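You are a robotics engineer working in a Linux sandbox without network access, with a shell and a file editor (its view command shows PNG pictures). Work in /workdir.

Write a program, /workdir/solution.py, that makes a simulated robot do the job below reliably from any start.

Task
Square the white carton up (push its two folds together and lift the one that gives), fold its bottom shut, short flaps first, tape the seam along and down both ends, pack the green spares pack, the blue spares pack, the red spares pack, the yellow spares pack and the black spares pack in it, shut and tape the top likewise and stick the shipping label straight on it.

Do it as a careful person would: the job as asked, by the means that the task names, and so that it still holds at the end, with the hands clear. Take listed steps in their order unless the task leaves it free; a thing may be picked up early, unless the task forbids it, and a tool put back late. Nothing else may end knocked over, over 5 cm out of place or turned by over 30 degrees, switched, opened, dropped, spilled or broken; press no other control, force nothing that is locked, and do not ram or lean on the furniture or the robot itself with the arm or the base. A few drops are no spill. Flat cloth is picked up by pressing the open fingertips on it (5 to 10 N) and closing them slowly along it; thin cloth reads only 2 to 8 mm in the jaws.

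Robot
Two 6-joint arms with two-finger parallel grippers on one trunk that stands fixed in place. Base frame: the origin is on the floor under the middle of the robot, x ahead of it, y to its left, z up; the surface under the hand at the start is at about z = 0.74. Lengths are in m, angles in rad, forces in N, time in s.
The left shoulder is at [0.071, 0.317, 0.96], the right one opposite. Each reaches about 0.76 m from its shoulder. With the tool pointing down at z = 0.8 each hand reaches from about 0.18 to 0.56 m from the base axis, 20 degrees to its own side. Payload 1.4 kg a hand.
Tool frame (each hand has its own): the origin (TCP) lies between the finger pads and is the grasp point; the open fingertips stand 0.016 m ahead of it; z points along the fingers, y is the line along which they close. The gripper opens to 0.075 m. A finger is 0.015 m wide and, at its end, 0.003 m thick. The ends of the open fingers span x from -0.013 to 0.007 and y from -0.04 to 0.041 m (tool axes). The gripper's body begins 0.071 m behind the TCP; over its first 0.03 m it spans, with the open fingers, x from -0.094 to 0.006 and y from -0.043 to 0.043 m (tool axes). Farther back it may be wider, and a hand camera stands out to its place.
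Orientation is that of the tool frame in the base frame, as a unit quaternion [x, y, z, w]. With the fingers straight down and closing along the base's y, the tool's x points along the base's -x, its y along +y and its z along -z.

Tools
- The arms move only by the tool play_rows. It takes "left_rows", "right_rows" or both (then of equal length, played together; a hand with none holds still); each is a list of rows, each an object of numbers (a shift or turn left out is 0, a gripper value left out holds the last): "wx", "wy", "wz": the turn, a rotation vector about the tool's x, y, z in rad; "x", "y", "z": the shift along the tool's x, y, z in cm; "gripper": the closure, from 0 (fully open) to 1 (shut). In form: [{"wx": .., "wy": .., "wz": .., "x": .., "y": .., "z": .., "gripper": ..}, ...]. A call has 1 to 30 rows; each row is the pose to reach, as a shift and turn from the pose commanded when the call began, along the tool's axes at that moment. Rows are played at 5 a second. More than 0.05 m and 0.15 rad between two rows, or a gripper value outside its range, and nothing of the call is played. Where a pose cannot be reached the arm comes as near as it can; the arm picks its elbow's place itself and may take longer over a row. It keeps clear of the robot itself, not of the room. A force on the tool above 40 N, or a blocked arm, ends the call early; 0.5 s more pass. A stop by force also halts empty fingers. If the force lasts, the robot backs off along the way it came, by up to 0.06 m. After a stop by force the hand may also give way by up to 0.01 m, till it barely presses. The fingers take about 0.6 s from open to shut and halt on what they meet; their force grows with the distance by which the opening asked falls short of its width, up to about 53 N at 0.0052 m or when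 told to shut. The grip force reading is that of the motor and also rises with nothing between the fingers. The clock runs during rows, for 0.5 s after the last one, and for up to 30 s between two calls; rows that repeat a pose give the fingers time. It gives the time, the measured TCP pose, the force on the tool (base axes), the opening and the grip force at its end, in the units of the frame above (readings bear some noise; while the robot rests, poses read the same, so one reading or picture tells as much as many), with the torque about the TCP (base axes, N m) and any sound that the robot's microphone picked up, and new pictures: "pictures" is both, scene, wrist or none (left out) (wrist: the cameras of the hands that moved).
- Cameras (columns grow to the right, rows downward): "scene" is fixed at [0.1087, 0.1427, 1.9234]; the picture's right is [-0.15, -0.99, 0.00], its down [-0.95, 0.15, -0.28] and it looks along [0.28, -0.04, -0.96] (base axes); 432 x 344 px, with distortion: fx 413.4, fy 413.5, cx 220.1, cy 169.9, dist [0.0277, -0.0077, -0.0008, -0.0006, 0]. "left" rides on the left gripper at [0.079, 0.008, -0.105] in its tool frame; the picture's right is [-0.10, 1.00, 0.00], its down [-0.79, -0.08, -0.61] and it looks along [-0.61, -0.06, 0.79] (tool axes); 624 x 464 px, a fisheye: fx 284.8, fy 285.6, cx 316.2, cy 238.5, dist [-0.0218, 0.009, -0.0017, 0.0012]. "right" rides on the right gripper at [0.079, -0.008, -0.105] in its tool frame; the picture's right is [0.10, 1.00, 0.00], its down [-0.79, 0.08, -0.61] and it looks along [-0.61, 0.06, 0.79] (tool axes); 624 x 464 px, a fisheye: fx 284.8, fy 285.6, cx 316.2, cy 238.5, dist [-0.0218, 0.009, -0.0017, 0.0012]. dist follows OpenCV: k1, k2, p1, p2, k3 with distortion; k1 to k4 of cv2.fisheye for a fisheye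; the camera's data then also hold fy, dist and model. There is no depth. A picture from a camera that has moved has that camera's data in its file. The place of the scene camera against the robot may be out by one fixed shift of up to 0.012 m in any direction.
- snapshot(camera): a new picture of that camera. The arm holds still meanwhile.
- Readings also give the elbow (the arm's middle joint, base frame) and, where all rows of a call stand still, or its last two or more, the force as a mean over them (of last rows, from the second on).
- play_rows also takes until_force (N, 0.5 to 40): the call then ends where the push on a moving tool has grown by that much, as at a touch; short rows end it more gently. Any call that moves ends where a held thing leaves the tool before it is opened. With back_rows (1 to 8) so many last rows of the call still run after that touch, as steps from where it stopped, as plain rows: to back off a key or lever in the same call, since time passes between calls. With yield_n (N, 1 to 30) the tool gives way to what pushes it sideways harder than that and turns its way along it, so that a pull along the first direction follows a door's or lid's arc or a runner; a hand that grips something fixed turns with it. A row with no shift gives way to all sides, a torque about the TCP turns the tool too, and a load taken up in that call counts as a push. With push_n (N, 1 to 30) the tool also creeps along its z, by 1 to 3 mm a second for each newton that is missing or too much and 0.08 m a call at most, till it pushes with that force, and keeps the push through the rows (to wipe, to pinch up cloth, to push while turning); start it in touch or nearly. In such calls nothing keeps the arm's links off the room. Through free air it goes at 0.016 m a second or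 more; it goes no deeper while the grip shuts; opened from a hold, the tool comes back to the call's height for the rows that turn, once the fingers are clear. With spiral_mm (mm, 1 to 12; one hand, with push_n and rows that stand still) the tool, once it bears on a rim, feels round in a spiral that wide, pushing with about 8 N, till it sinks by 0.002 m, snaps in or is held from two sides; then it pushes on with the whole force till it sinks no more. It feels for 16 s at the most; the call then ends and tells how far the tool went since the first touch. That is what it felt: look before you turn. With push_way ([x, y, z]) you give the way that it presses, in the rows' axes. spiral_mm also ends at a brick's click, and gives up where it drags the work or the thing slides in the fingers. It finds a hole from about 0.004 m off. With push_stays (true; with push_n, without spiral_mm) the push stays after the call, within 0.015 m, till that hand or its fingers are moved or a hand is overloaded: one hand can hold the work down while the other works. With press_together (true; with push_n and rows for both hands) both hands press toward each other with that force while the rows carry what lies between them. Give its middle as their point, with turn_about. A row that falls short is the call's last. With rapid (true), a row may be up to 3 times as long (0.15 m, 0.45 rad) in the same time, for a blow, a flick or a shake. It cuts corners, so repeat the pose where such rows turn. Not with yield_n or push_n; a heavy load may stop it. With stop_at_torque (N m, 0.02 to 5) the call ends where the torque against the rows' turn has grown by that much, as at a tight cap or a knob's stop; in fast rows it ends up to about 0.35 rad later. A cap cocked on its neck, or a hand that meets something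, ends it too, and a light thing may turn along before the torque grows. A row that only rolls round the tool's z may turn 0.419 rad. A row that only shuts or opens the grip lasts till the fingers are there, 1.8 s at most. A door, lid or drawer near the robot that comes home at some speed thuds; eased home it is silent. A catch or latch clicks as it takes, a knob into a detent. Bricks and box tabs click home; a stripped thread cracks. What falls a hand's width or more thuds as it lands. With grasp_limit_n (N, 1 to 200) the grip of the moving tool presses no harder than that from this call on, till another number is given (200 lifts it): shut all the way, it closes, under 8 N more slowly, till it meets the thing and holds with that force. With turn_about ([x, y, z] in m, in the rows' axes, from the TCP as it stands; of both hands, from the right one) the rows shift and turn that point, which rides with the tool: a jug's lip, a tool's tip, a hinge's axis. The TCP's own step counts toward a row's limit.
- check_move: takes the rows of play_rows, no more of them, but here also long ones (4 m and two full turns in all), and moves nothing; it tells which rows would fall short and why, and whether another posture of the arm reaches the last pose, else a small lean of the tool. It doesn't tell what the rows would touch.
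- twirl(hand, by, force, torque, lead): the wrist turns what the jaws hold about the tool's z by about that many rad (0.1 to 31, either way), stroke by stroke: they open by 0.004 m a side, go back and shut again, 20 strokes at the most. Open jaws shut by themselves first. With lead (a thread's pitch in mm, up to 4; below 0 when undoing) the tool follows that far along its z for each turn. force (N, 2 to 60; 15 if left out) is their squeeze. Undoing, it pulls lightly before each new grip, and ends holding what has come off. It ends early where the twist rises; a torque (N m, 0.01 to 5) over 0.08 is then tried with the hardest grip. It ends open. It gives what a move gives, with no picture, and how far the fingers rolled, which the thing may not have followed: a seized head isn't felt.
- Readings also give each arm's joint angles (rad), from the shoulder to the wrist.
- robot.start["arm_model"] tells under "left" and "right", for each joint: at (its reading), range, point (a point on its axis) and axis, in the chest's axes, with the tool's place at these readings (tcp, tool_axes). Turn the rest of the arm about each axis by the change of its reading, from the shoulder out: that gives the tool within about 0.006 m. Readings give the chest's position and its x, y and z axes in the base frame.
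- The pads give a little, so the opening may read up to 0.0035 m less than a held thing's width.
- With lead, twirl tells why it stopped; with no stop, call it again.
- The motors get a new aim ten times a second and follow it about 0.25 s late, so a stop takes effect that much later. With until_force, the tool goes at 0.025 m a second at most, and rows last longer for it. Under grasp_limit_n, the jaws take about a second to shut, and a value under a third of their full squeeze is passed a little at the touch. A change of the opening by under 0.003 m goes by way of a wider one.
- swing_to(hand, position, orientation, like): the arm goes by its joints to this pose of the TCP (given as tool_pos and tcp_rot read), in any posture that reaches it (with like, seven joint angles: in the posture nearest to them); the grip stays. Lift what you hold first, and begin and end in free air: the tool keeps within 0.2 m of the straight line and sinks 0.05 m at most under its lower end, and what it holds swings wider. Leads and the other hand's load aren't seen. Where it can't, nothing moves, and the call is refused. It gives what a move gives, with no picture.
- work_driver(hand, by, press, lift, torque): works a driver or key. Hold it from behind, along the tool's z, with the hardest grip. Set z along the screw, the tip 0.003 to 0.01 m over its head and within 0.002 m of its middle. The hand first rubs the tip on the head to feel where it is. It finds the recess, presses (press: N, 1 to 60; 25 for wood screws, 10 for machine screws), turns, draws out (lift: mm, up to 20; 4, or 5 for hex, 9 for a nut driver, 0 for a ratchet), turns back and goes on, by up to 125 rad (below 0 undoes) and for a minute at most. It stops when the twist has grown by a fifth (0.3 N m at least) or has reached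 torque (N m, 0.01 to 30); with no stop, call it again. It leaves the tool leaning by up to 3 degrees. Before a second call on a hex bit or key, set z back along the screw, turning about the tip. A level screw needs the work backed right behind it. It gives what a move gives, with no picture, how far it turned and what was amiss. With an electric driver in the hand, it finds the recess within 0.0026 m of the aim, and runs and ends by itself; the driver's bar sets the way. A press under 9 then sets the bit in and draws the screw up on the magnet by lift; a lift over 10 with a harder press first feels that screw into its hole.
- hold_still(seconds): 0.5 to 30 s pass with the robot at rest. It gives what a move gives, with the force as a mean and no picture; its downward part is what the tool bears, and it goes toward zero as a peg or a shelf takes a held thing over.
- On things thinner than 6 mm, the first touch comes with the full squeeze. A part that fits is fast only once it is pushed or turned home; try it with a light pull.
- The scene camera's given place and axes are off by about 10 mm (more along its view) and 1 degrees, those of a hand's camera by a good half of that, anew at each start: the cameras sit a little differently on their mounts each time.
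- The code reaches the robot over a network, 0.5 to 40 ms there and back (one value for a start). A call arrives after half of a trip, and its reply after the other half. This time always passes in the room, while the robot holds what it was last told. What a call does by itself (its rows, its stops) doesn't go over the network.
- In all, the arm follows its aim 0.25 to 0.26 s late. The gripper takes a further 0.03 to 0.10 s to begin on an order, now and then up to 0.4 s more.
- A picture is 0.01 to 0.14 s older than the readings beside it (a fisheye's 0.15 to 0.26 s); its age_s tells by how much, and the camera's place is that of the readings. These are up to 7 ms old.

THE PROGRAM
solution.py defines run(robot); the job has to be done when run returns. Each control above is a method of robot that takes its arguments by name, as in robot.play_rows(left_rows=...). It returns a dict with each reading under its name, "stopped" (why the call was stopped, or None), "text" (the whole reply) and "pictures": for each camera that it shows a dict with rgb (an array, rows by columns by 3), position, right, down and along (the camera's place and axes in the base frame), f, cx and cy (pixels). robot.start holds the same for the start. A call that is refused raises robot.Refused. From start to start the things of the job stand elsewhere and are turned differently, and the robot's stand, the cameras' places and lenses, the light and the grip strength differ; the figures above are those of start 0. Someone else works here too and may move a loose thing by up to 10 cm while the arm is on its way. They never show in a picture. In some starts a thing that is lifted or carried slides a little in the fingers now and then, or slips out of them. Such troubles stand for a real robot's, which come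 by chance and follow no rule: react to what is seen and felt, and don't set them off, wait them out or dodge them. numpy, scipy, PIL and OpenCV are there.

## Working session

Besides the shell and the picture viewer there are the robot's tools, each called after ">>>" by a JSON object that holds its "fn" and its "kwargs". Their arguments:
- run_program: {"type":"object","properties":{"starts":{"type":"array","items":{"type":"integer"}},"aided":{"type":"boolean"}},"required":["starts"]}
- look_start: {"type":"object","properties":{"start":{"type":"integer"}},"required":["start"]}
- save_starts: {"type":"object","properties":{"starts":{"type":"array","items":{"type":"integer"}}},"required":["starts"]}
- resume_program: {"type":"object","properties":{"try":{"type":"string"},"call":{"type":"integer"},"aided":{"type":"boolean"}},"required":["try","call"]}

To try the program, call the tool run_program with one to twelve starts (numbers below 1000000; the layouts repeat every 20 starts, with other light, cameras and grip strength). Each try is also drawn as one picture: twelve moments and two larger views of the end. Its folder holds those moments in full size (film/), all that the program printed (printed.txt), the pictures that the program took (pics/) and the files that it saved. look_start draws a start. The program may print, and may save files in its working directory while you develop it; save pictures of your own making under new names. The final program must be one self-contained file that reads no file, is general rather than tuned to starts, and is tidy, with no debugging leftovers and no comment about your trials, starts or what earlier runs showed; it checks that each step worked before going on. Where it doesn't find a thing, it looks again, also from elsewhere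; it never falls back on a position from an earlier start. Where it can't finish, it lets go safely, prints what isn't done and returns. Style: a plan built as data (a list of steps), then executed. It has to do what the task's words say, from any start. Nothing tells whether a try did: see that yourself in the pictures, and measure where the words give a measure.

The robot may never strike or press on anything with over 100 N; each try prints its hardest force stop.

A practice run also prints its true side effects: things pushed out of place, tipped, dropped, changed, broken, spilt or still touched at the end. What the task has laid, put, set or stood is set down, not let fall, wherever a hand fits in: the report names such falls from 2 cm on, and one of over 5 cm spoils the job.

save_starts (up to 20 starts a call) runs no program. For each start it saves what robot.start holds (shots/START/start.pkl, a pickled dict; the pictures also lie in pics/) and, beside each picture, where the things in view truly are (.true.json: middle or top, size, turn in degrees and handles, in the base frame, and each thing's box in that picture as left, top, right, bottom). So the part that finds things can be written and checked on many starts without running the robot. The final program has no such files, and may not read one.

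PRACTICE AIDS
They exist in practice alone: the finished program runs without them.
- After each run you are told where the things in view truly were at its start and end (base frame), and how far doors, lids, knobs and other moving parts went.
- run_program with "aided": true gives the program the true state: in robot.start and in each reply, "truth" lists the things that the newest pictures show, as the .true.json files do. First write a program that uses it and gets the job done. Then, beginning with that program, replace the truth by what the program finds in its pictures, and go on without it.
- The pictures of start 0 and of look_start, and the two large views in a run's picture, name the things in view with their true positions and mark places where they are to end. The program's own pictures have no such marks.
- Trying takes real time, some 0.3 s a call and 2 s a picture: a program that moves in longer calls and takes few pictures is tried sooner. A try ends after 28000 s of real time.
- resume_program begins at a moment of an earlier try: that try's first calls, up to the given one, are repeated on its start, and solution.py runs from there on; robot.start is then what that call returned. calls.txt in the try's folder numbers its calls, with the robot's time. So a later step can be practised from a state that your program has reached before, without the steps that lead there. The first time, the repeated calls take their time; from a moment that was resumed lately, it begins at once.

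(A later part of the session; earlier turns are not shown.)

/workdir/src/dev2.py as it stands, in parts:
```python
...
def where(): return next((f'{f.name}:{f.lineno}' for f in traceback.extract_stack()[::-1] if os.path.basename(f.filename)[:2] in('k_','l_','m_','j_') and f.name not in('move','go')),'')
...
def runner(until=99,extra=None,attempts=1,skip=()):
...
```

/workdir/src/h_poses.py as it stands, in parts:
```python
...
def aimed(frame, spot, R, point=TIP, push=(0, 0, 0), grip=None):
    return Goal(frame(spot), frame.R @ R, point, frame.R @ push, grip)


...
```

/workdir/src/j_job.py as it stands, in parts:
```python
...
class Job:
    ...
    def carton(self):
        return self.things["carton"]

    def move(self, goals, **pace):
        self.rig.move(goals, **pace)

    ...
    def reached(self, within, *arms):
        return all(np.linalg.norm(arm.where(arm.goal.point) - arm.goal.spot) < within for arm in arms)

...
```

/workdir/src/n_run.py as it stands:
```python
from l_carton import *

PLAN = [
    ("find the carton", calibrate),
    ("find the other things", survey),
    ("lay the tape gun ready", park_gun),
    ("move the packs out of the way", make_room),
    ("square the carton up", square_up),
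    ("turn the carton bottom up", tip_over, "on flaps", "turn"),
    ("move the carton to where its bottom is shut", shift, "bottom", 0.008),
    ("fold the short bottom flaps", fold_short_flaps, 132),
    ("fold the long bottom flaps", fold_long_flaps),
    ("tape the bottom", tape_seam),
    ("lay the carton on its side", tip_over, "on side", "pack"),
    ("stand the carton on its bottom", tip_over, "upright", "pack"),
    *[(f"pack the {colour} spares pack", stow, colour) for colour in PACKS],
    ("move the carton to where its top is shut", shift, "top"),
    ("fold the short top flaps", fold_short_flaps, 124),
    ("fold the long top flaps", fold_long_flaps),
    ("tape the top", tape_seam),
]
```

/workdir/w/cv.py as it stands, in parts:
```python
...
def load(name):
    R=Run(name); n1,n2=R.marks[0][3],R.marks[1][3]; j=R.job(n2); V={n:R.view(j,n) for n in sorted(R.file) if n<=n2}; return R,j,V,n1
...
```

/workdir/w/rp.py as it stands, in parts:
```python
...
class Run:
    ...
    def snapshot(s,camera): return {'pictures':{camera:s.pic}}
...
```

>>> {"fn": "resume_program", "kwargs": {"try": "058_start33", "call": 102, "aided": true}}

```text
start 33: the program ran to its end; ended at 169 s after 14 calls; force stops 0; side effects: ship carton is still touched; ship carton back is still touched; ship carton left is still touched; picture: runs/064_start33/film.png
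truly, at the start (base frame, m): white carton middle [0.348, 0.044, 0.742], turned -70.0 degrees; spares pack middle [0.398, 0.254, 0.76], turned 84.0 degrees; white carton inside top [0.306, 0.029, 0.828], turned -70.0 degrees; spares pack middle [0.274, 0.279, 0.756], turned -115.0 degrees; spares pack middle [0.511, 0.389, 0.753], turned 78.0 degrees; spares pack middle [0.374, 0.421, 0.755], turned 114.0 degrees; spares pack middle [0.534, 0.289, 0.752], turned 71.0 degrees; shipping label middle [0.424, -0.53, 0.815], turned -91.0 degrees; white carton front bottom flap middle [0.259, 0.012, 0.742], turned to 0.0 degrees (shut 90.0, open 0.0); white carton left bottom flap middle [0.251, 0.047, 0.749], turned to 0.0 degrees (shut 90.0, open 0.0); white carton back bottom flap middle [0.317, -0.148, 0.752], turned to 0.0 degrees (shut 90.0, open 0.0); white carton left wall middle [0.336, 0.077, 0.749], turned to 2.0 degrees (shut 90.0, open 0.0); white carton back wall middle [0.405, -0.116, 0.752], turned to 178.0 degrees (shut 90.0, open 0.0); white carton front top flap middle [0.436, 0.076, 0.742], turned to 0.0 degrees (shut 90.0, open 0.0); white carton left top flap middle [0.42, 0.108, 0.749], turned to 0.0 degrees (shut 90.0, open 0.0); white carton back top flap middle [0.494, -0.084, 0.752], turned to 0.0 degrees (shut 90.0, open 0.0)
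truly, at the end (base frame, m): white carton middle [0.346, 0.053, 0.742], turned -70.0 degrees; spares pack middle [0.302, 0.397, 0.76], turned 121.0 degrees; white carton inside top [0.304, 0.038, 0.829], turned -70.0 degrees; spares pack middle [0.274, 0.279, 0.756], turned -115.0 degrees; spares pack middle [0.528, 0.396, 0.753], turned 91.0 degrees; spares pack middle [0.374, 0.421, 0.755], turned 114.0 degrees; spares pack middle [0.534, 0.289, 0.752], turned 71.0 degrees; shipping label middle [0.424, -0.53, 0.815], turned -91.0 degrees; white carton left wall middle [0.334, 0.086, 0.749], turned to 2.1 degrees (shut 90.0, open 0.0); white carton right wall middle [0.415, -0.14, 0.746], turned to 2.1 degrees (shut 90.0, open 0.0); white carton left top flap middle [0.419, 0.116, 0.749], turned to 0.0 degrees (shut 90.0, open 0.0); white carton left bottom flap middle [0.25, 0.056, 0.749], turned to 0.0 degrees (shut 90.0, open 0.0); white carton right bottom flap middle [0.331, -0.17, 0.746], turned to -0.0 degrees (shut 90.0, open 0.0); white carton back wall middle [0.404, -0.107, 0.753], turned to 177.9 degrees (shut 90.0, open 0.0); white carton front top flap middle [0.434, 0.085, 0.742], turned to -0.0 degrees (shut 90.0, open 0.0); white carton front bottom flap middle [0.258, 0.021, 0.742], turned to -0.0 degrees (shut 90.0, open 0.0)
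truly, parts that move: white carton front bottom flap turns from 90 (shut) to 0 (open) degrees: 0 at the start, 0 to 0 on the way, -0 at the end; white carton left bottom flap turns from 90 (shut) to 0 (open) degrees: 0 at the start, 0 to 0 on the way, 0 at the end; white carton back bottom flap turns from 90 (shut) to 0 (open) degrees: 0 at the start, 0 to 0 on the way, 0 at the end; white carton left wall turns from 90 (shut) to 0 (open) degrees: 2 at the start, 2 to 2.1 on the way, 2.1 at the end; white carton back wall turns from 90 (shut) to 0 (open) degrees: 178 at the start, 177.9 to 178 on the way, 177.9 at the end; white carton front top flap turns from 90 (shut) to 0 (open) degrees: 0 at the start, 0 to 0 on the way, -0 at the end; white carton left top flap turns from 90 (shut) to 0 (open) degrees: 0 at the start, 0 to 0 on the way, 0 at the end; white carton back top flap turns from 90 (shut) to 0 (open) degrees: 0 at the start, 0 to 0 on the way, 0 at the end

 ['square_up:30'] Trouble('the fold does not give')
t 169.3 real 15
```

```bash
cd /workdir; cut -c1-130 runs/064_start33/trace.txt | sed -n 3,12p; cd w; cat > tw.py <<'E'
import sys,pickle,glob
L=pickle.load(open(glob.glob(f'/workdir/runs/{sys.argv[1]}*')[-1]+'/log.pkl','rb'))
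for n,nm,kw,r in L:
    if int(sys.argv[2])<=n<=int(sys.argv[3]):
        T={t['name'].replace('white carton ',''):t for t in r['truth']}
        print(n,*[(T[k].get('pivot',T[k]['centre']),T[k].get('now','')) for k in('white carton','back wall') if k in T])
E
python3 tw.py 064 107 115
```

```text
#107 t=155 square_up:16 L e[-3  0  0] F[1 0 1] w0.0 m0.79 R e[-1  0  1] F[0 0 1] w20.9 m0.76  
#108 t=156 squeeze:21 L e[-1  0 -1] F[3 2 6] w0.0 m0.79 R e[-2 -2 -1] F[ 1 -3 -2] w20.5 m0.77  
#109 t=157 squeeze:21 L e[ 0 -2 -1] F[-4  8  2] w0.0 m0.79 R e[-3  1  0] F[ 7 -9 -2] w19.8 m0.76  
#110 t=158 squeeze:21 L e[ 1 -2 -1] F[-8 16  4] w0.0 m0.79 R e[-4  2 -1] F[  7 -13  -1] w19.8 m0.72  
#111 t=159 squeeze:21 L e[ 1 -3 -1] F[-8 16  3] w0.0 m0.79 R e[-1  1 -2] F[  5 -13  -1] w19.4 m0.65  
#112 t=160 squeeze:21 L e[ 2  0 -1] F[-7 11  6] w0.0 m0.78 R e[ 1 -6 -4] F[  4 -12   0] w19.8 m0.55  
#113 t=162 squeeze:21 L e[ 1  2 -1] F[-3  7  5] w0.0 m0.77 R e[  8 -21  -8] F[  6 -13   1] w19.4 m0.42  
#114 t=164 squeeze:21 L e[-3  6 -1] F[-4 13 16] w0.0 m0.76 R e[ 23 -50 -22] F[  7 -22   6] w18.6 m0.33  
#115 t=167 squeeze:21 L e[-3  6 -1] F[-3 10  8] w0.0 m0.78 R e[ 0 -1 -1] F[ 3 -7  1] w20.1 m0.55  
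#116 t=169 squeeze:21 L e[ 0  3 -1] F[-2  6  1] w0.0 m0.79 R e[-4  4  0] F[ 1 -6  1] w20.1 m0.77  
107 ([0.348, 0.044, 0.742], '') ([0.446, -0.229, 0.75], 178.0)
108 ([0.346, 0.048, 0.742], '') ([0.444, -0.225, 0.75], 178.0)
109 ([0.346, 0.049, 0.743], '') ([0.445, -0.224, 0.753], 178.0)
110 ([0.346, 0.049, 0.747], '') ([0.445, -0.223, 0.767], 178.0)
111 ([0.347, 0.049, 0.752], '') ([0.446, -0.221, 0.785], 178.0)
112 ([0.347, 0.052, 0.759], '') ([0.444, -0.217, 0.81], 178.0)
113 ([0.347, 0.054, 0.769], '') ([0.444, -0.21, 0.841], 178.0)
114 ([0.346, 0.06, 0.775], '') ([0.445, -0.198, 0.863], 177.9)
115 ([0.345, 0.057, 0.76], '') ([0.443, -0.211, 0.814], 177.9)
```

```bash
cd /workdir; cat > solution.py <<'E'
import sys; sys.path.insert(0,'/workdir/src')
from dev2 import *
def extra(S,job):
    L,R=job.arms
    def ang(): return round(180-S.T['back wall']['now'],1)
    def lf(f,out=0,up=0,tilt=35,**k): return aimed(f,[0,.124+out,up],rx(-rad(tilt))@DOWN,[0,.003,.016],**k)
    def rt(f,out=0,up=0,tilt=35,**k): return aimed(f,[0,-.294-out-.003*(tilt<5),up],rx(rad(tilt))@DOWN,[0,-.003,.016],**k)
    f=job.carton.frame
    job.go({L:lf(f,.008,.05,grip=1),R:rt(f,.02,.05,grip=1)}); S.snapshot(camera='scene')
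    job.move({L:lf(f,.008),R:rt(f,.02)},speed=.05)
    for F in (3,6,10,6):
        job.move({L:lf(f,.008,push=[0,0,-F]),R:rt(f,.02,push=[0,0,-F])},speed=.05,rest=1)
        dl,dr=[a.where(a.goal.point)[2]-TABLE for a in(L,R)]; print('dz',F,round(dl,4),round(dr,4),end=';')
    for zl in (0,.002,.004,.006):
      print('\nzl',zl,end=': ')
      for t,h in ((0,.003),(35,.005),(35,.008),(35,.011)):
        job.move({L:[lf(f,.008,dl+.003),lf(f,0.001,dl+zl)],R:[rt(f,.015,dr+h,t),rt(f,0.002,dr+h,t)]},speed=.03); got='-'
        for F,u in ((4,0),(6,.008),(9,.01),(13,.01),(18,.01),(24,.01)):
            job.move({L:lf(f,0,dl+zl,push=[0,-F,0]),R:rt(f,0,dr+h+u,t,push=[0,F,.5])},speed=.03)
            if F==4: z=[round(1000*(a.where(a.goal.point)[2]-TABLE-d),1) for a,d in((L,dl),(R,dr))]
            if ang()>2.4: got=F; break
            if not job.reached(.012,L,R): got='slip'; break
        print(t,*z,got,end=' | ')
        job.move({L:lf(f,0,dl+zl,push=[0,-2,0]),R:rt(f,0,dr+h,t,push=[0,2,0])},speed=.03)
run=runner(4,extra)
E
```

```text
(no output)
```

>>> {"fn": "resume_program", "kwargs": {"try": "058_start33", "call": 102, "aided": true}}

```text
start 33: the program ran to its end; ended at 260 s after 107 calls; force stops 0; side effects: none; picture: runs/065_start33/film.png
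truly, at the start (base frame, m): white carton middle [0.348, 0.044, 0.742], turned -70.0 degrees; spares pack middle [0.398, 0.254, 0.76], turned 84.0 degrees; white carton inside top [0.306, 0.029, 0.828], turned -70.0 degrees; spares pack middle [0.274, 0.279, 0.756], turned -115.0 degrees; spares pack middle [0.511, 0.389, 0.753], turned 78.0 degrees; spares pack middle [0.374, 0.421, 0.755], turned 114.0 degrees; spares pack middle [0.534, 0.289, 0.752], turned 71.0 degrees; shipping label middle [0.424, -0.53, 0.815], turned -91.0 degrees; white carton front bottom flap middle [0.259, 0.012, 0.742], turned to 0.0 degrees (shut 90.0, open 0.0); white carton left bottom flap middle [0.251, 0.047, 0.749], turned to 0.0 degrees (shut 90.0, open 0.0); white carton back bottom flap middle [0.317, -0.148, 0.752], turned to 0.0 degrees (shut 90.0, open 0.0); white carton left wall middle [0.336, 0.077, 0.749], turned to 2.0 degrees (shut 90.0, open 0.0); white carton back wall middle [0.405, -0.116, 0.752], turned to 178.0 degrees (shut 90.0, open 0.0); white carton front top flap middle [0.436, 0.076, 0.742], turned to 0.0 degrees (shut 90.0, open 0.0); white carton left top flap middle [0.42, 0.108, 0.749], turned to 0.0 degrees (shut 90.0, open 0.0); white carton back top flap middle [0.494, -0.084, 0.752], turned to 0.0 degrees (shut 90.0, open 0.0)
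truly, at the end (base frame, m): spares pack middle [0.302, 0.397, 0.76], turned 121.0 degrees; white carton inside top [0.306, 0.058, 0.828], turned -71.0 degrees; spares pack middle [0.274, 0.279, 0.756], turned -115.0 degrees; spares pack middle [0.528, 0.396, 0.753], turned 91.0 degrees; spares pack middle [0.374, 0.421, 0.755], turned 114.0 degrees; spares pack middle [0.534, 0.289, 0.752], turned 71.0 degrees; shipping label middle [0.424, -0.53, 0.815], turned -91.0 degrees; white carton left wall middle [0.337, 0.106, 0.749], turned to 2.0 degrees (shut 90.0, open 0.0); white carton left bottom flap middle [0.252, 0.077, 0.749], turned to 0.0 degrees (shut 90.0, open 0.0); white carton right wall middle [0.414, -0.122, 0.745], turned to 2.0 degrees (shut 90.0, open 0.0); white carton left top flap middle [0.422, 0.135, 0.749], turned to 0.0 degrees (shut 90.0, open 0.0); white carton front bottom flap middle [0.259, 0.042, 0.742], turned to 0.3 degrees (shut 90.0, open 0.0); white carton front top flap middle [0.437, 0.103, 0.742], turned to 0.0 degrees (shut 90.0, open 0.0); white carton right bottom flap middle [0.328, -0.151, 0.745], turned to 0.1 degrees (shut 90.0, open 0.0); white carton back wall middle [0.402, -0.088, 0.752], turned to 178.0 degrees (shut 90.0, open 0.0); white carton back bottom flap middle [0.314, -0.118, 0.752], turned to 0.1 degrees (shut 90.0, open 0.0)
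truly, parts that move: white carton front bottom flap turns from 90 (shut) to 0 (open) degrees: 0 at the start, 0 to 0.3 on the way, 0.3 at the end; white carton left bottom flap turns from 90 (shut) to 0 (open) degrees: 0 at the start, 0 to 0 on the way, 0 at the end; white carton back bottom flap turns from 90 (shut) to 0 (open) degrees: 0 at the start, 0 to 0.1 on the way, 0.1 at the end; white carton left wall turns from 90 (shut) to 0 (open) degrees: 2 at the start, 2 to 7.1 on the way, 2 at the end; white carton back wall turns from 90 (shut) to 0 (open) degrees: 178 at the start, 172.9 to 178 on the way, 178 at the end; white carton front top flap turns from 90 (shut) to 0 (open) degrees: 0 at the start, 0 to 0 on the way, 0 at the end; white carton left top flap turns from 90 (shut) to 0 (open) degrees: 0 at the start, 0 to 0 on the way, 0 at the end; white carton back top flap turns from 90 (shut) to 0 (open) degrees: 0 at the start, -0.6 to 0 on the way, -0.5 at the end
dz 3 -0.0004 -0.0017;dz 6 -0.0007 -0.0028;dz 10 -0.0014 -0.0038;dz 6 -0.0011 -0.0029;
zl 0: 0 1.1 2.4 18 | 35 1.5 4.6 24 | 35 1.5 7.4 24 | 35 1.1 10.2 9 | 
zl 0.002: 0 3.0 2.4 13 | 35 3.2 4.4 - | 35 1.6 6.6 - | 35 1.6 10.0 9 | 
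zl 0.004: 0 5.1 2.4 18 | 35 5.3 4.4 - | 35 5.5 6.7 - | 35 5.3 10.0 13 | 
zl 0.006: 0 7.1 2.1 slip | 35 10.7 9.4 slip | 35 10.7 10.6 slip | 35 11.0 13.9 slip | t 260.5 real 130
```

```bash
cd /workdir; ls; wc -l src/*.py; ls w; cat solution.py | head -80
```

```text
pics
runs
shots
solution.py
src
start0
w
  106 src/a_base.py
   73 src/b_body.py
  187 src/b_rig.py
   29 src/c_cam.py
  171 src/d_see.py
   61 src/dev.py
   60 src/dev2.py
  186 src/e_world.py
  156 src/f_plan.py
  138 src/g_eyes.py
  141 src/h_poses.py
  130 src/i_layout.py
  107 src/j_job.py
  153 src/k_table.py
  156 src/l_carton.py
   21 src/n_run.py
 1875 total
__pycache__
a.png
all.png
c.py
cal.py
cal0.pkl
cal12.pkl
cal19.pkl
cal2.py
cal3.py
cal4.py
cal5.py
cal7.pkl
calb0.pkl
calb12.pkl
calb19.pkl
calb7.pkl
common.py
cv.py
dry.py
dry2.py
ed.py
errors.pkl
ex.py
exp_label.py
exp_long.py
exp_square.py
exp_turn.py
k.py
lay.py
layouts.pkl
lg.py
m.py
mklay.py
off.py
ortho.py
rp.py
s0.png
show.py
src_old
src_old2
sv.py
sv2.py
t.py
tab.py
tp.py
tr.py
tw.py
u.py
import sys; sys.path.insert(0,'/workdir/src')
from dev2 import *
def extra(S,job):
    L,R=job.arms
    def ang(): return round(180-S.T['back wall']['now'],1)
    def lf(f,out=0,up=0,tilt=35,**k): return aimed(f,[0,.124+out,up],rx(-rad(tilt))@DOWN,[0,.003,.016],**k)
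    def rt(f,out=0,up=0,tilt=35,**k): return aimed(f,[0,-.294-out-.003*(tilt<5),up],rx(rad(tilt))@DOWN,[0,-.003,.016],**k)
    f=job.carton.frame
    job.go({L:lf(f,.008,.05,grip=1),R:rt(f,.02,.05,grip=1)}); S.snapshot(camera='scene')
    job.move({L:lf(f,.008),R:rt(f,.02)},speed=.05)
    for F in (3,6,10,6):
        job.move({L:lf(f,.008,push=[0,0,-F]),R:rt(f,.02,push=[0,0,-F])},speed=.05,rest=1)
        dl,dr=[a.where(a.goal.point)[2]-TABLE for a in(L,R)]; print('dz',F,round(dl,4),round(dr,4),end=';')
    for zl in (0,.002,.004,.006):
      print('\nzl',zl,end=': ')
      for t,h in ((0,.003),(35,.005),(35,.008),(35,.011)):
        job.move({L:[lf(f,.008,dl+.003),lf(f,0.001,dl+zl)],R:[rt(f,.015,dr+h,t),rt(f,0.002,dr+h,t)]},speed=.03); got='-'
        for F,u in ((4,0),(6,.008),(9,.01),(13,.01),(18,.01),(24,.01)):
            job.move({L:lf(f,0,dl+zl,push=[0,-F,0]),R:rt(f,0,dr+h+u,t,push=[0,F,.5])},speed=.03)
            if F==4: z=[round(1000*(a.where(a.goal.point)[2]-TABLE-d),1) for a,d in((L,dl),(R,dr))]
            if ang()>2.4: got=F; break
            if not job.reached(.012,L,R): got='slip'; break
        print(t,*z,got,end=' | ')
        job.move({L:lf(f,0,dl+zl,push=[0,-2,0]),R:rt(f,0,dr+h,t,push=[0,2,0])},speed=.03)
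run=runner(4,extra)
```

```bash
cd /workdir/src; cat a_base.py b_body.py b_rig.py
```

```text
from itertools import chain, product

import numpy as np
import cv2
from scipy.spatial.transform import Rotation as Rot

X, Y, UP = np.eye(3)
TABLE = 0.74
SIDE = {"left": 1.0, "right": -1.0}
UPPER, FORE, FORE_BEND, WRIST, HAND, CRANK = 0.264, 0.2522, 0.2401, 0.074, 0.1663, 0.044
Q_LOW = np.array([-2.5, -1.53, 0.27, -1.53, -1.53, -2.05])
Q_HIGH = np.array([2.5, 2.05, 3.05, 1.53, 1.53, 2.05])
rad = np.radians


def unit(v):
    v = np.asarray(v, float)
    return v / np.linalg.norm(v)


def rot(axis, angle):
    return cv2.Rodrigues(unit(axis) * float(angle))[0]


def rx(a):
    c, s = np.cos(a), np.sin(a)
    return np.array([[1, 0, 0], [0, c, -s], [0, s, c]])


def ry(a):
    c, s = np.cos(a), np.sin(a)
    return np.array([[c, 0, s], [0, 1, 0], [-s, 0, c]])


def rz(a):
    c, s = np.cos(a), np.sin(a)
    return np.array([[c, -s, 0], [s, c, 0], [0, 0, 1]])


def turned(v):
    return cv2.Rodrigues(np.asarray(v, float))[0]


def rotvec(R):
    return Rot.from_matrix(R).as_rotvec()


def wrap(a, period=2 * np.pi):
    return (a + period / 2) % period - period / 2


def axes(z, x=None, y=None):
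    """Tool axes from the way the fingers point and a rough x or y."""
    z = unit(z)
    if x is None:
        x = np.cross(y, z)
    x = unit(np.asarray(x, float) - z * np.dot(x, z))
    return np.c_[x, np.cross(z, x), z]


def arm_base(hand):
    return np.array([0.06, 0.3 * SIDE[hand], 0.96])


def arm_points(hand, q):
    """Shoulder, elbow, two wrist points and TCP, and the tool's axes."""
    turn = rz(q[0])
    shoulder = arm_base(hand) + turn[:, 0] * 0.02
    elbow = shoulder + turn @ ry(q[1])[:, 2] * UPPER
    wrist = elbow + turn @ ry(q[1] + q[2] - FORE_BEND)[:, 2] * FORE
    R = turn @ ry(q[1] + q[2] + q[3])
    knuckle = wrist + R[:, 2] * WRIST
    R = R @ rx(q[4]) @ rz(q[5])
    return np.array([shoulder, elbow, wrist, knuckle, knuckle + R @ [CRANK, 0, HAND]]), R


def joints_for(hand, p, R):
    """Joint angles for a tool pose, and a measure of the reach to spare (below 0: too far)."""
    w = p - R @ [CRANK, 0, HAND] - arm_base(hand)
    yaw = np.arctan2(w[1], w[0])
    M = rz(-yaw) @ R
    pitch = np.arctan2(M[0, 2], M[2, 2]) % (2 * np.pi)
    if pitch > 1.75 * np.pi:
        pitch -= 2 * np.pi
    lean = -np.arcsin(np.clip(M[1, 2], -1, 1))
    roll = np.arctan2(M[1, 0], M[1, 1])
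    r = np.hypot(w[0], w[1]) - 0.02 - WRIST * np.sin(pitch)
    h = w[2] - WRIST * np.cos(pitch)
    c = (r * r + h * h - UPPER ** 2 - FORE ** 2) / (2 * UPPER * FORE)
    bend = np.arccos(np.clip(c, -1, 1))
    lift = np.arctan2(r, h) - np.arctan2(FORE * np.sin(bend), UPPER + FORE * np.cos(bend))
    q = np.array([yaw, lift, bend + FORE_BEND, pitch - lift - bend - FORE_BEND, lean, roll])
    return q, 3 * (1 - c)


def joint_torques(hand, q, point, force):
    """What a force at a point of the tool (tool axes) amounts to at the joints."""
    P, R = arm_points(hand, q)
    across = rz(q[0])[:, 1]
    lines = [UP, across, across, across, R @ rz(-q[5])[:, 0], R[:, 2]]
    moments = np.cross(P[4] + R @ point - [arm_base(hand), P[0], P[1], P[2], P[3], P[3]], force)
    return np.einsum("ij,ij->i", lines, moments)


DOWN = axes(-UP, [-1, 0, 0])
TIP = np.array([0.0, 0.0, 0.016])
from a_base import *

FINGER = np.array([[0.002, 0.0015, 0.013, 0.003], [-0.005, 0.0015, 0.013, 0.003], [-0.018, 0.002, -0.003, 0.003],
                   [0.003, 0.004, -0.02, 0.004], [-0.033, 0.003, -0.02, 0.004], [0, 0.01, -0.04, 0.006],
                   [-0.055, 0.006, -0.042, 0.006], [0, 0.018, -0.062, 0.008], [-0.045, 0.018, -0.062, 0.008],
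                   [-0.089, 0.012, -0.058, 0.008]])
PALM = np.array([[x, y, -0.082, 0.011] for x in (-0.084, -0.004) for y in (-0.033, 0, 0.033)]
                + [[-CRANK, 0, -0.095, 0.03], [-CRANK, 0, -0.125, 0.03], [-CRANK, 0, -HAND, 0.035],
                   [0.01, 0, -0.128, 0.007], [0.045, 0, -0.128, 0.007], [0.087, 0, -0.12, 0.018]])


class Frame:
    """A place and axes in the base frame."""

    def __init__(self, p, R=np.eye(3)):
        self.p, self.R = np.array(p, float), R
        self.yaw = np.arctan2(R[1, 0], R[0, 0])

    def __call__(self, points):
        return np.asarray(points, float) @ self.R.T + self.p

    def local(self, points):
        return (np.asarray(points, float) - self.p) @ self.R

    def then(self, p=(0, 0, 0), R=np.eye(3)):
        return Frame(self(p), self.R @ R)

    def toward(self, other, share):
        return Frame(self.p + share * (other.p - self.p), self.R @ turned(share * rotvec(self.R.T @ other.R)))

    def box(self, size, middle=(0, 0, 0), R=np.eye(3)):
        return np.c_[self.R @ R, self(middle), np.asarray(size) / 2]

    def balls(self, balls):
        return np.c_[self(balls[:, :3]), balls[:, 3]]


def standing(x, y, yaw, z=TABLE):
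    return Frame([x, y, z], rz(yaw))


def hand_balls(width):
    """Balls (middle and radius, tool axes) that outline a hand opened this wide."""
    finger = FINGER + [0, width / 2, 0, 0]
    return np.r_[finger, finger * [1, -1, 1, 1], PALM]


def arm_balls(hand, q, tool):
    """Balls that outline an arm, followed by those that ride with its tool."""
    (shoulder, elbow, wrist, knuckle, tcp), R = arm_points(hand, q)
    swivel = rz(q[0])
    ridge = elbow - swivel @ ry(q[1] + q[2])[:, 0] * 0.06
    housing = Frame(knuckle, swivel @ ry(q[1] + q[2] + q[3]))([[-0.064, 0, -0.032], [-0.066, 0, -0.002]])
    middles = [shoulder + (elbow - shoulder) * k for k in (0, 0.25, 0.5, 0.75, 1)]
    middles += [ridge + (wrist - ridge) * k for k in (0.2, 0.4, 0.6, 0.8, 1)] + list(housing)
    radii = [0.055, 0.038, 0.038, 0.038, 0.052, 0.042, 0.035, 0.035, 0.035, 0.04, 0.03, 0.031]
    return np.r_[np.c_[middles, radii], Frame(tcp, R).balls(tool)]


def box_gaps(balls, boxes):
    """The distance of each ball from the nearest box."""
    boxes = np.asarray(boxes)
    d = np.abs((balls[None, :, :3] - boxes[:, None, :, 3]) @ boxes[:, :, :3]) - boxes[:, None, :, 4]
    return (np.linalg.norm(np.maximum(d, 0), axis=2) + np.minimum(d.max(2), 0)).min(0) - balls[:, 3]


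def ball_gaps(balls, others):
    """The distance of each ball from the nearest of the others."""
    return (np.linalg.norm(balls[:, None, :3] - others[:, :3], axis=2) - others[:, 3]).min(1) - balls[:, 3]


BASE = Frame([0, 0, 0])
TRUNK = [BASE.box([0.28, 0.88, 0.03], [0, 0, 0.885]), BASE.box([0.09, 0.09, 1.5], [-0.05, 0, 0.75]), BASE.box([0.2, 0.28, 0.16], [-0.04, 0, 1.45])]
from a_base import *

STIFFNESS = np.array([250.0, 250.0, 250.0, 12.0, 12.0, 10.0])
STICTION = rad([0.08, 0.2, 0.2, 0.45, 0.55, 0.45])
NOTHING = np.zeros((0, 4))
JAWS = 0.075


def opening(closure):
    return JAWS * (1 - closure)


def closure_for(width):
    return float(np.clip(1 - width / JAWS, 0, 1))


class Trouble(Exception):
    """A step did not come out as it should."""


class Goal:
    """A tool pose, given by where a point of the tool is to be, with the push it gives there and the closure."""

    def __init__(self, spot, R, point=(0, 0, 0), push=(0, 0, 0), grip=None):
        self.spot, self.R, self.grip = np.array(spot, float), R, grip
        self.point, self.push = np.array(point, float), np.array(push, float)
        self.p = self.spot - R @ self.point

    def but(self, shift=(0, 0, 0), **changes):
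        return Goal(**{"spot": self.spot + shift, "R": self.R, "point": self.point, "push": self.push, **changes})

    def toward(self, other, share):
        mix = lambda a, b: a + share * (b - a)
        return Goal(mix(self.p + self.R @ other.point, other.spot), self.R @ turned(share * rotvec(self.R.T @ other.R)),
                    other.point, mix(self.push, other.push), other.grip)


class Arm:
    """One arm: how its readings are off, what it carries and what it was last told."""

    def __init__(self, hand, reply):
        self.hand, self.side = hand, SIDE[hand]
        self.errors = np.zeros(15)
        self.load, self.burden = None, NOTHING
        self.drag = np.zeros(6)
        self.read(reply)
        self.told = None
        self.aim = self.q
        self.goal = Goal(*self.pose())
        camera, (p, R) = reply["pictures"][hand], self.reading
        self.eye = R.T @ (camera["position"] - p), R.T @ axes(camera["along"], camera["right"])

    def read(self, reply):
        self.reading = np.array(reply[self.hand + "_tool_pos"]), Rot.from_quat(reply[self.hand + "_tcp_rot"]).as_matrix()
        self.q = joints_for(self.hand, *self.reading)[0]
        self.width = reply[self.hand + "_gripper_width"]

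    def pose(self, q=None, errors=None):
        """Where the tool truly is at these motor angles."""
        errors = self.errors if errors is None else errors
        P, R = arm_points(self.hand, (self.q if q is None else q) + errors[:6])
        return P[4] + errors[6:9], R

    def camera(self, q, errors=None):
        errors = self.errors if errors is None else errors
        p, R = self.pose(q, errors)
        return p + R @ (self.eye[0] + errors[9:12]), R @ self.eye[1] @ turned(errors[12:])

    def where(self, point=TIP):
        p, R = self.pose()
        return p + R @ point

    def motors(self, goal):
        """Motor angles for a goal, and their least margin to a limit."""
        q, spare = joints_for(self.hand, goal.p - self.errors[6:9], goal.R)
        q = q - self.errors[:6]
        return q, min(np.min(q - Q_LOW), np.min(Q_HIGH - q)) + min(spare, 0)

    def margin(self, goal):
        return self.motors(goal)[1]

    def order(self, goal):
        """The pose to ask for, so that the soft joints come to rest at the goal."""
        q, margin = self.motors(goal)
        if margin < -0.06:
            raise Trouble(f"the {self.hand} hand does not reach {goal.spot.round(3)}")
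        torque = joint_torques(self.hand, q + self.errors[:6], goal.point, goal.push)
        if self.load:
            torque = torque + joint_torques(self.hand, q + self.errors[:6], self.load[1], UP * self.load[0])
        self.drag = np.clip(self.drag + 3 * (q - self.aim), -STICTION, STICTION)
        self.aim = q
        P, R = arm_points(self.hand, np.clip(q + torque / STIFFNESS + self.drag, Q_LOW - 0.01, Q_HIGH + 0.01))
        return P[4], R


class Rig:
    """Both arms, moved by goals in the base frame."""

    def __init__(self, robot):
        self.robot, self.last, self.settled = robot, robot.start, True
        self.left, self.right = self.arms = [Arm(hand, robot.start) for hand in SIDE]

    def other(self, arm):
        return self.right if arm is self.left else self.left

    def note(self, reply):
        self.last, self.settled = reply, False
        for arm in self.arms:
            arm.read(reply)

    def swing(self, arm, goal):
        """Go to a goal by the joints; from then on the commanded pose is known."""
        p, R = arm.order(goal)
        self.note(self.robot.swing_to(hand=arm.hand, position=p.tolist(), orientation=Rot.from_matrix(R).as_quat().tolist()))
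        self.check_stop([arm])
        arm.told, arm.goal = (p, R), goal

    def check_stop(self, arms):
        if self.last["stopped"]:
            for arm in arms:
                arm.told, arm.aim, arm.goal = arm.reading, arm.q, Goal(*arm.pose())
            raise Trouble("the move was stopped: " + self.last["stopped"])

    def between(self, arm, a, b, share, by_joints):
        goal = a.toward(b, share)
        if by_joints and share < 1:
            qa, qb = arm.motors(a)[0], arm.motors(b)[0]
            p, R = arm.pose(qa + share * (qb - qa))
            goal = Goal(p + R @ goal.point, R, goal.point, goal.push, goal.grip)
        return goal

    def move(self, goals, speed=0.15, spin=0.65, by_joints=False, rest=0, **options):
        """Take each arm through its goals, all arms in step."""
        goals = {arm: [arm.goal] + (g if isinstance(g, list) else [g]) for arm, g in goals.items()}
        paths = {arm: [] for arm in goals}
        for k in range(1, max(map(len, goals.values()))):
            legs = {arm: (g[min(k - 1, len(g) - 1)], g[min(k, len(g) - 1)]) for arm, g in goals.items()}
            seconds = 0.2
            for arm, leg in legs.items():
                probe = [self.between(arm, *leg, share, by_joints) for share in np.linspace(0, 1, 7 if by_joints else 2)]
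                for a, b in zip(probe, probe[1:]):
                    seconds = max(seconds, (len(probe) - 1) * max(np.linalg.norm(b.p - a.p) / speed, np.linalg.norm(rotvec(a.R.T @ b.R)) / spin))
            n = int(np.ceil(5 * seconds - 1e-6))
            for arm, leg in legs.items():
                paths[arm] += [self.between(arm, *leg, (i + 1) / n, by_joints) for i in range(n)]
        self.play({arm: path + path[-1:] * rest for arm, path in paths.items()}, **options)

    def play(self, paths, **options):
        for arm in paths:
            if arm.told is None:
                self.swing(arm, arm.goal.but(UP * 0.003))
        steps, before = [], {arm: Goal(*arm.told) for arm in paths}
        for goals in zip(*paths.values()):
            now = {arm: Goal(*arm.order(goal), grip=goal.grip) for arm, goal in zip(paths, goals)}
            n = int(1 + max(max(np.linalg.norm(now[arm].p - before[arm].p) / 0.049,
                                np.linalg.norm(rotvec(before[arm].R.T @ now[arm].R)) / 0.147) for arm in paths))
            steps += [{arm: before[arm].toward(now[arm], (i + 1) / n) for arm in paths} for i in range(n)]
            before = now
        while steps:
            rows = {arm.hand + "_rows": [] for arm in paths}
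            count = 0
            for step in steps[:30]:
                turns = {arm: rotvec(arm.told[1].T @ step[arm].R) for arm in paths}
                if max(map(np.linalg.norm, turns.values())) > 2.6:
                    break
                count += 1
                for arm, goal in step.items():
                    values = [*(100 * arm.told[1].T @ (goal.p - arm.told[0])), *turns[arm]] + [goal.grip] * (goal.grip is not None)
                    rows[arm.hand + "_rows"].append(dict(zip(("x", "y", "z", "wx", "wy", "wz", "gripper"), map(float, values))))
            self.note(self.robot.play_rows(**rows, **options))
            self.check_stop(paths)
            for arm, goal in steps[count - 1].items():
                arm.told = goal.p, goal.R
            steps = steps[count:]
        for arm, path in paths.items():
            arm.goal = path[-1].but()

    def wait(self, seconds):
        self.note(self.robot.hold_still(seconds=seconds))
        self.settled = True

    def settle(self):
        if not self.settled:
            self.wait(0.5)

    def grip(self, closure, *arms, **options):
        self.play({arm: [arm.goal.but(grip=closure)] for arm in arms}, **options)
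```

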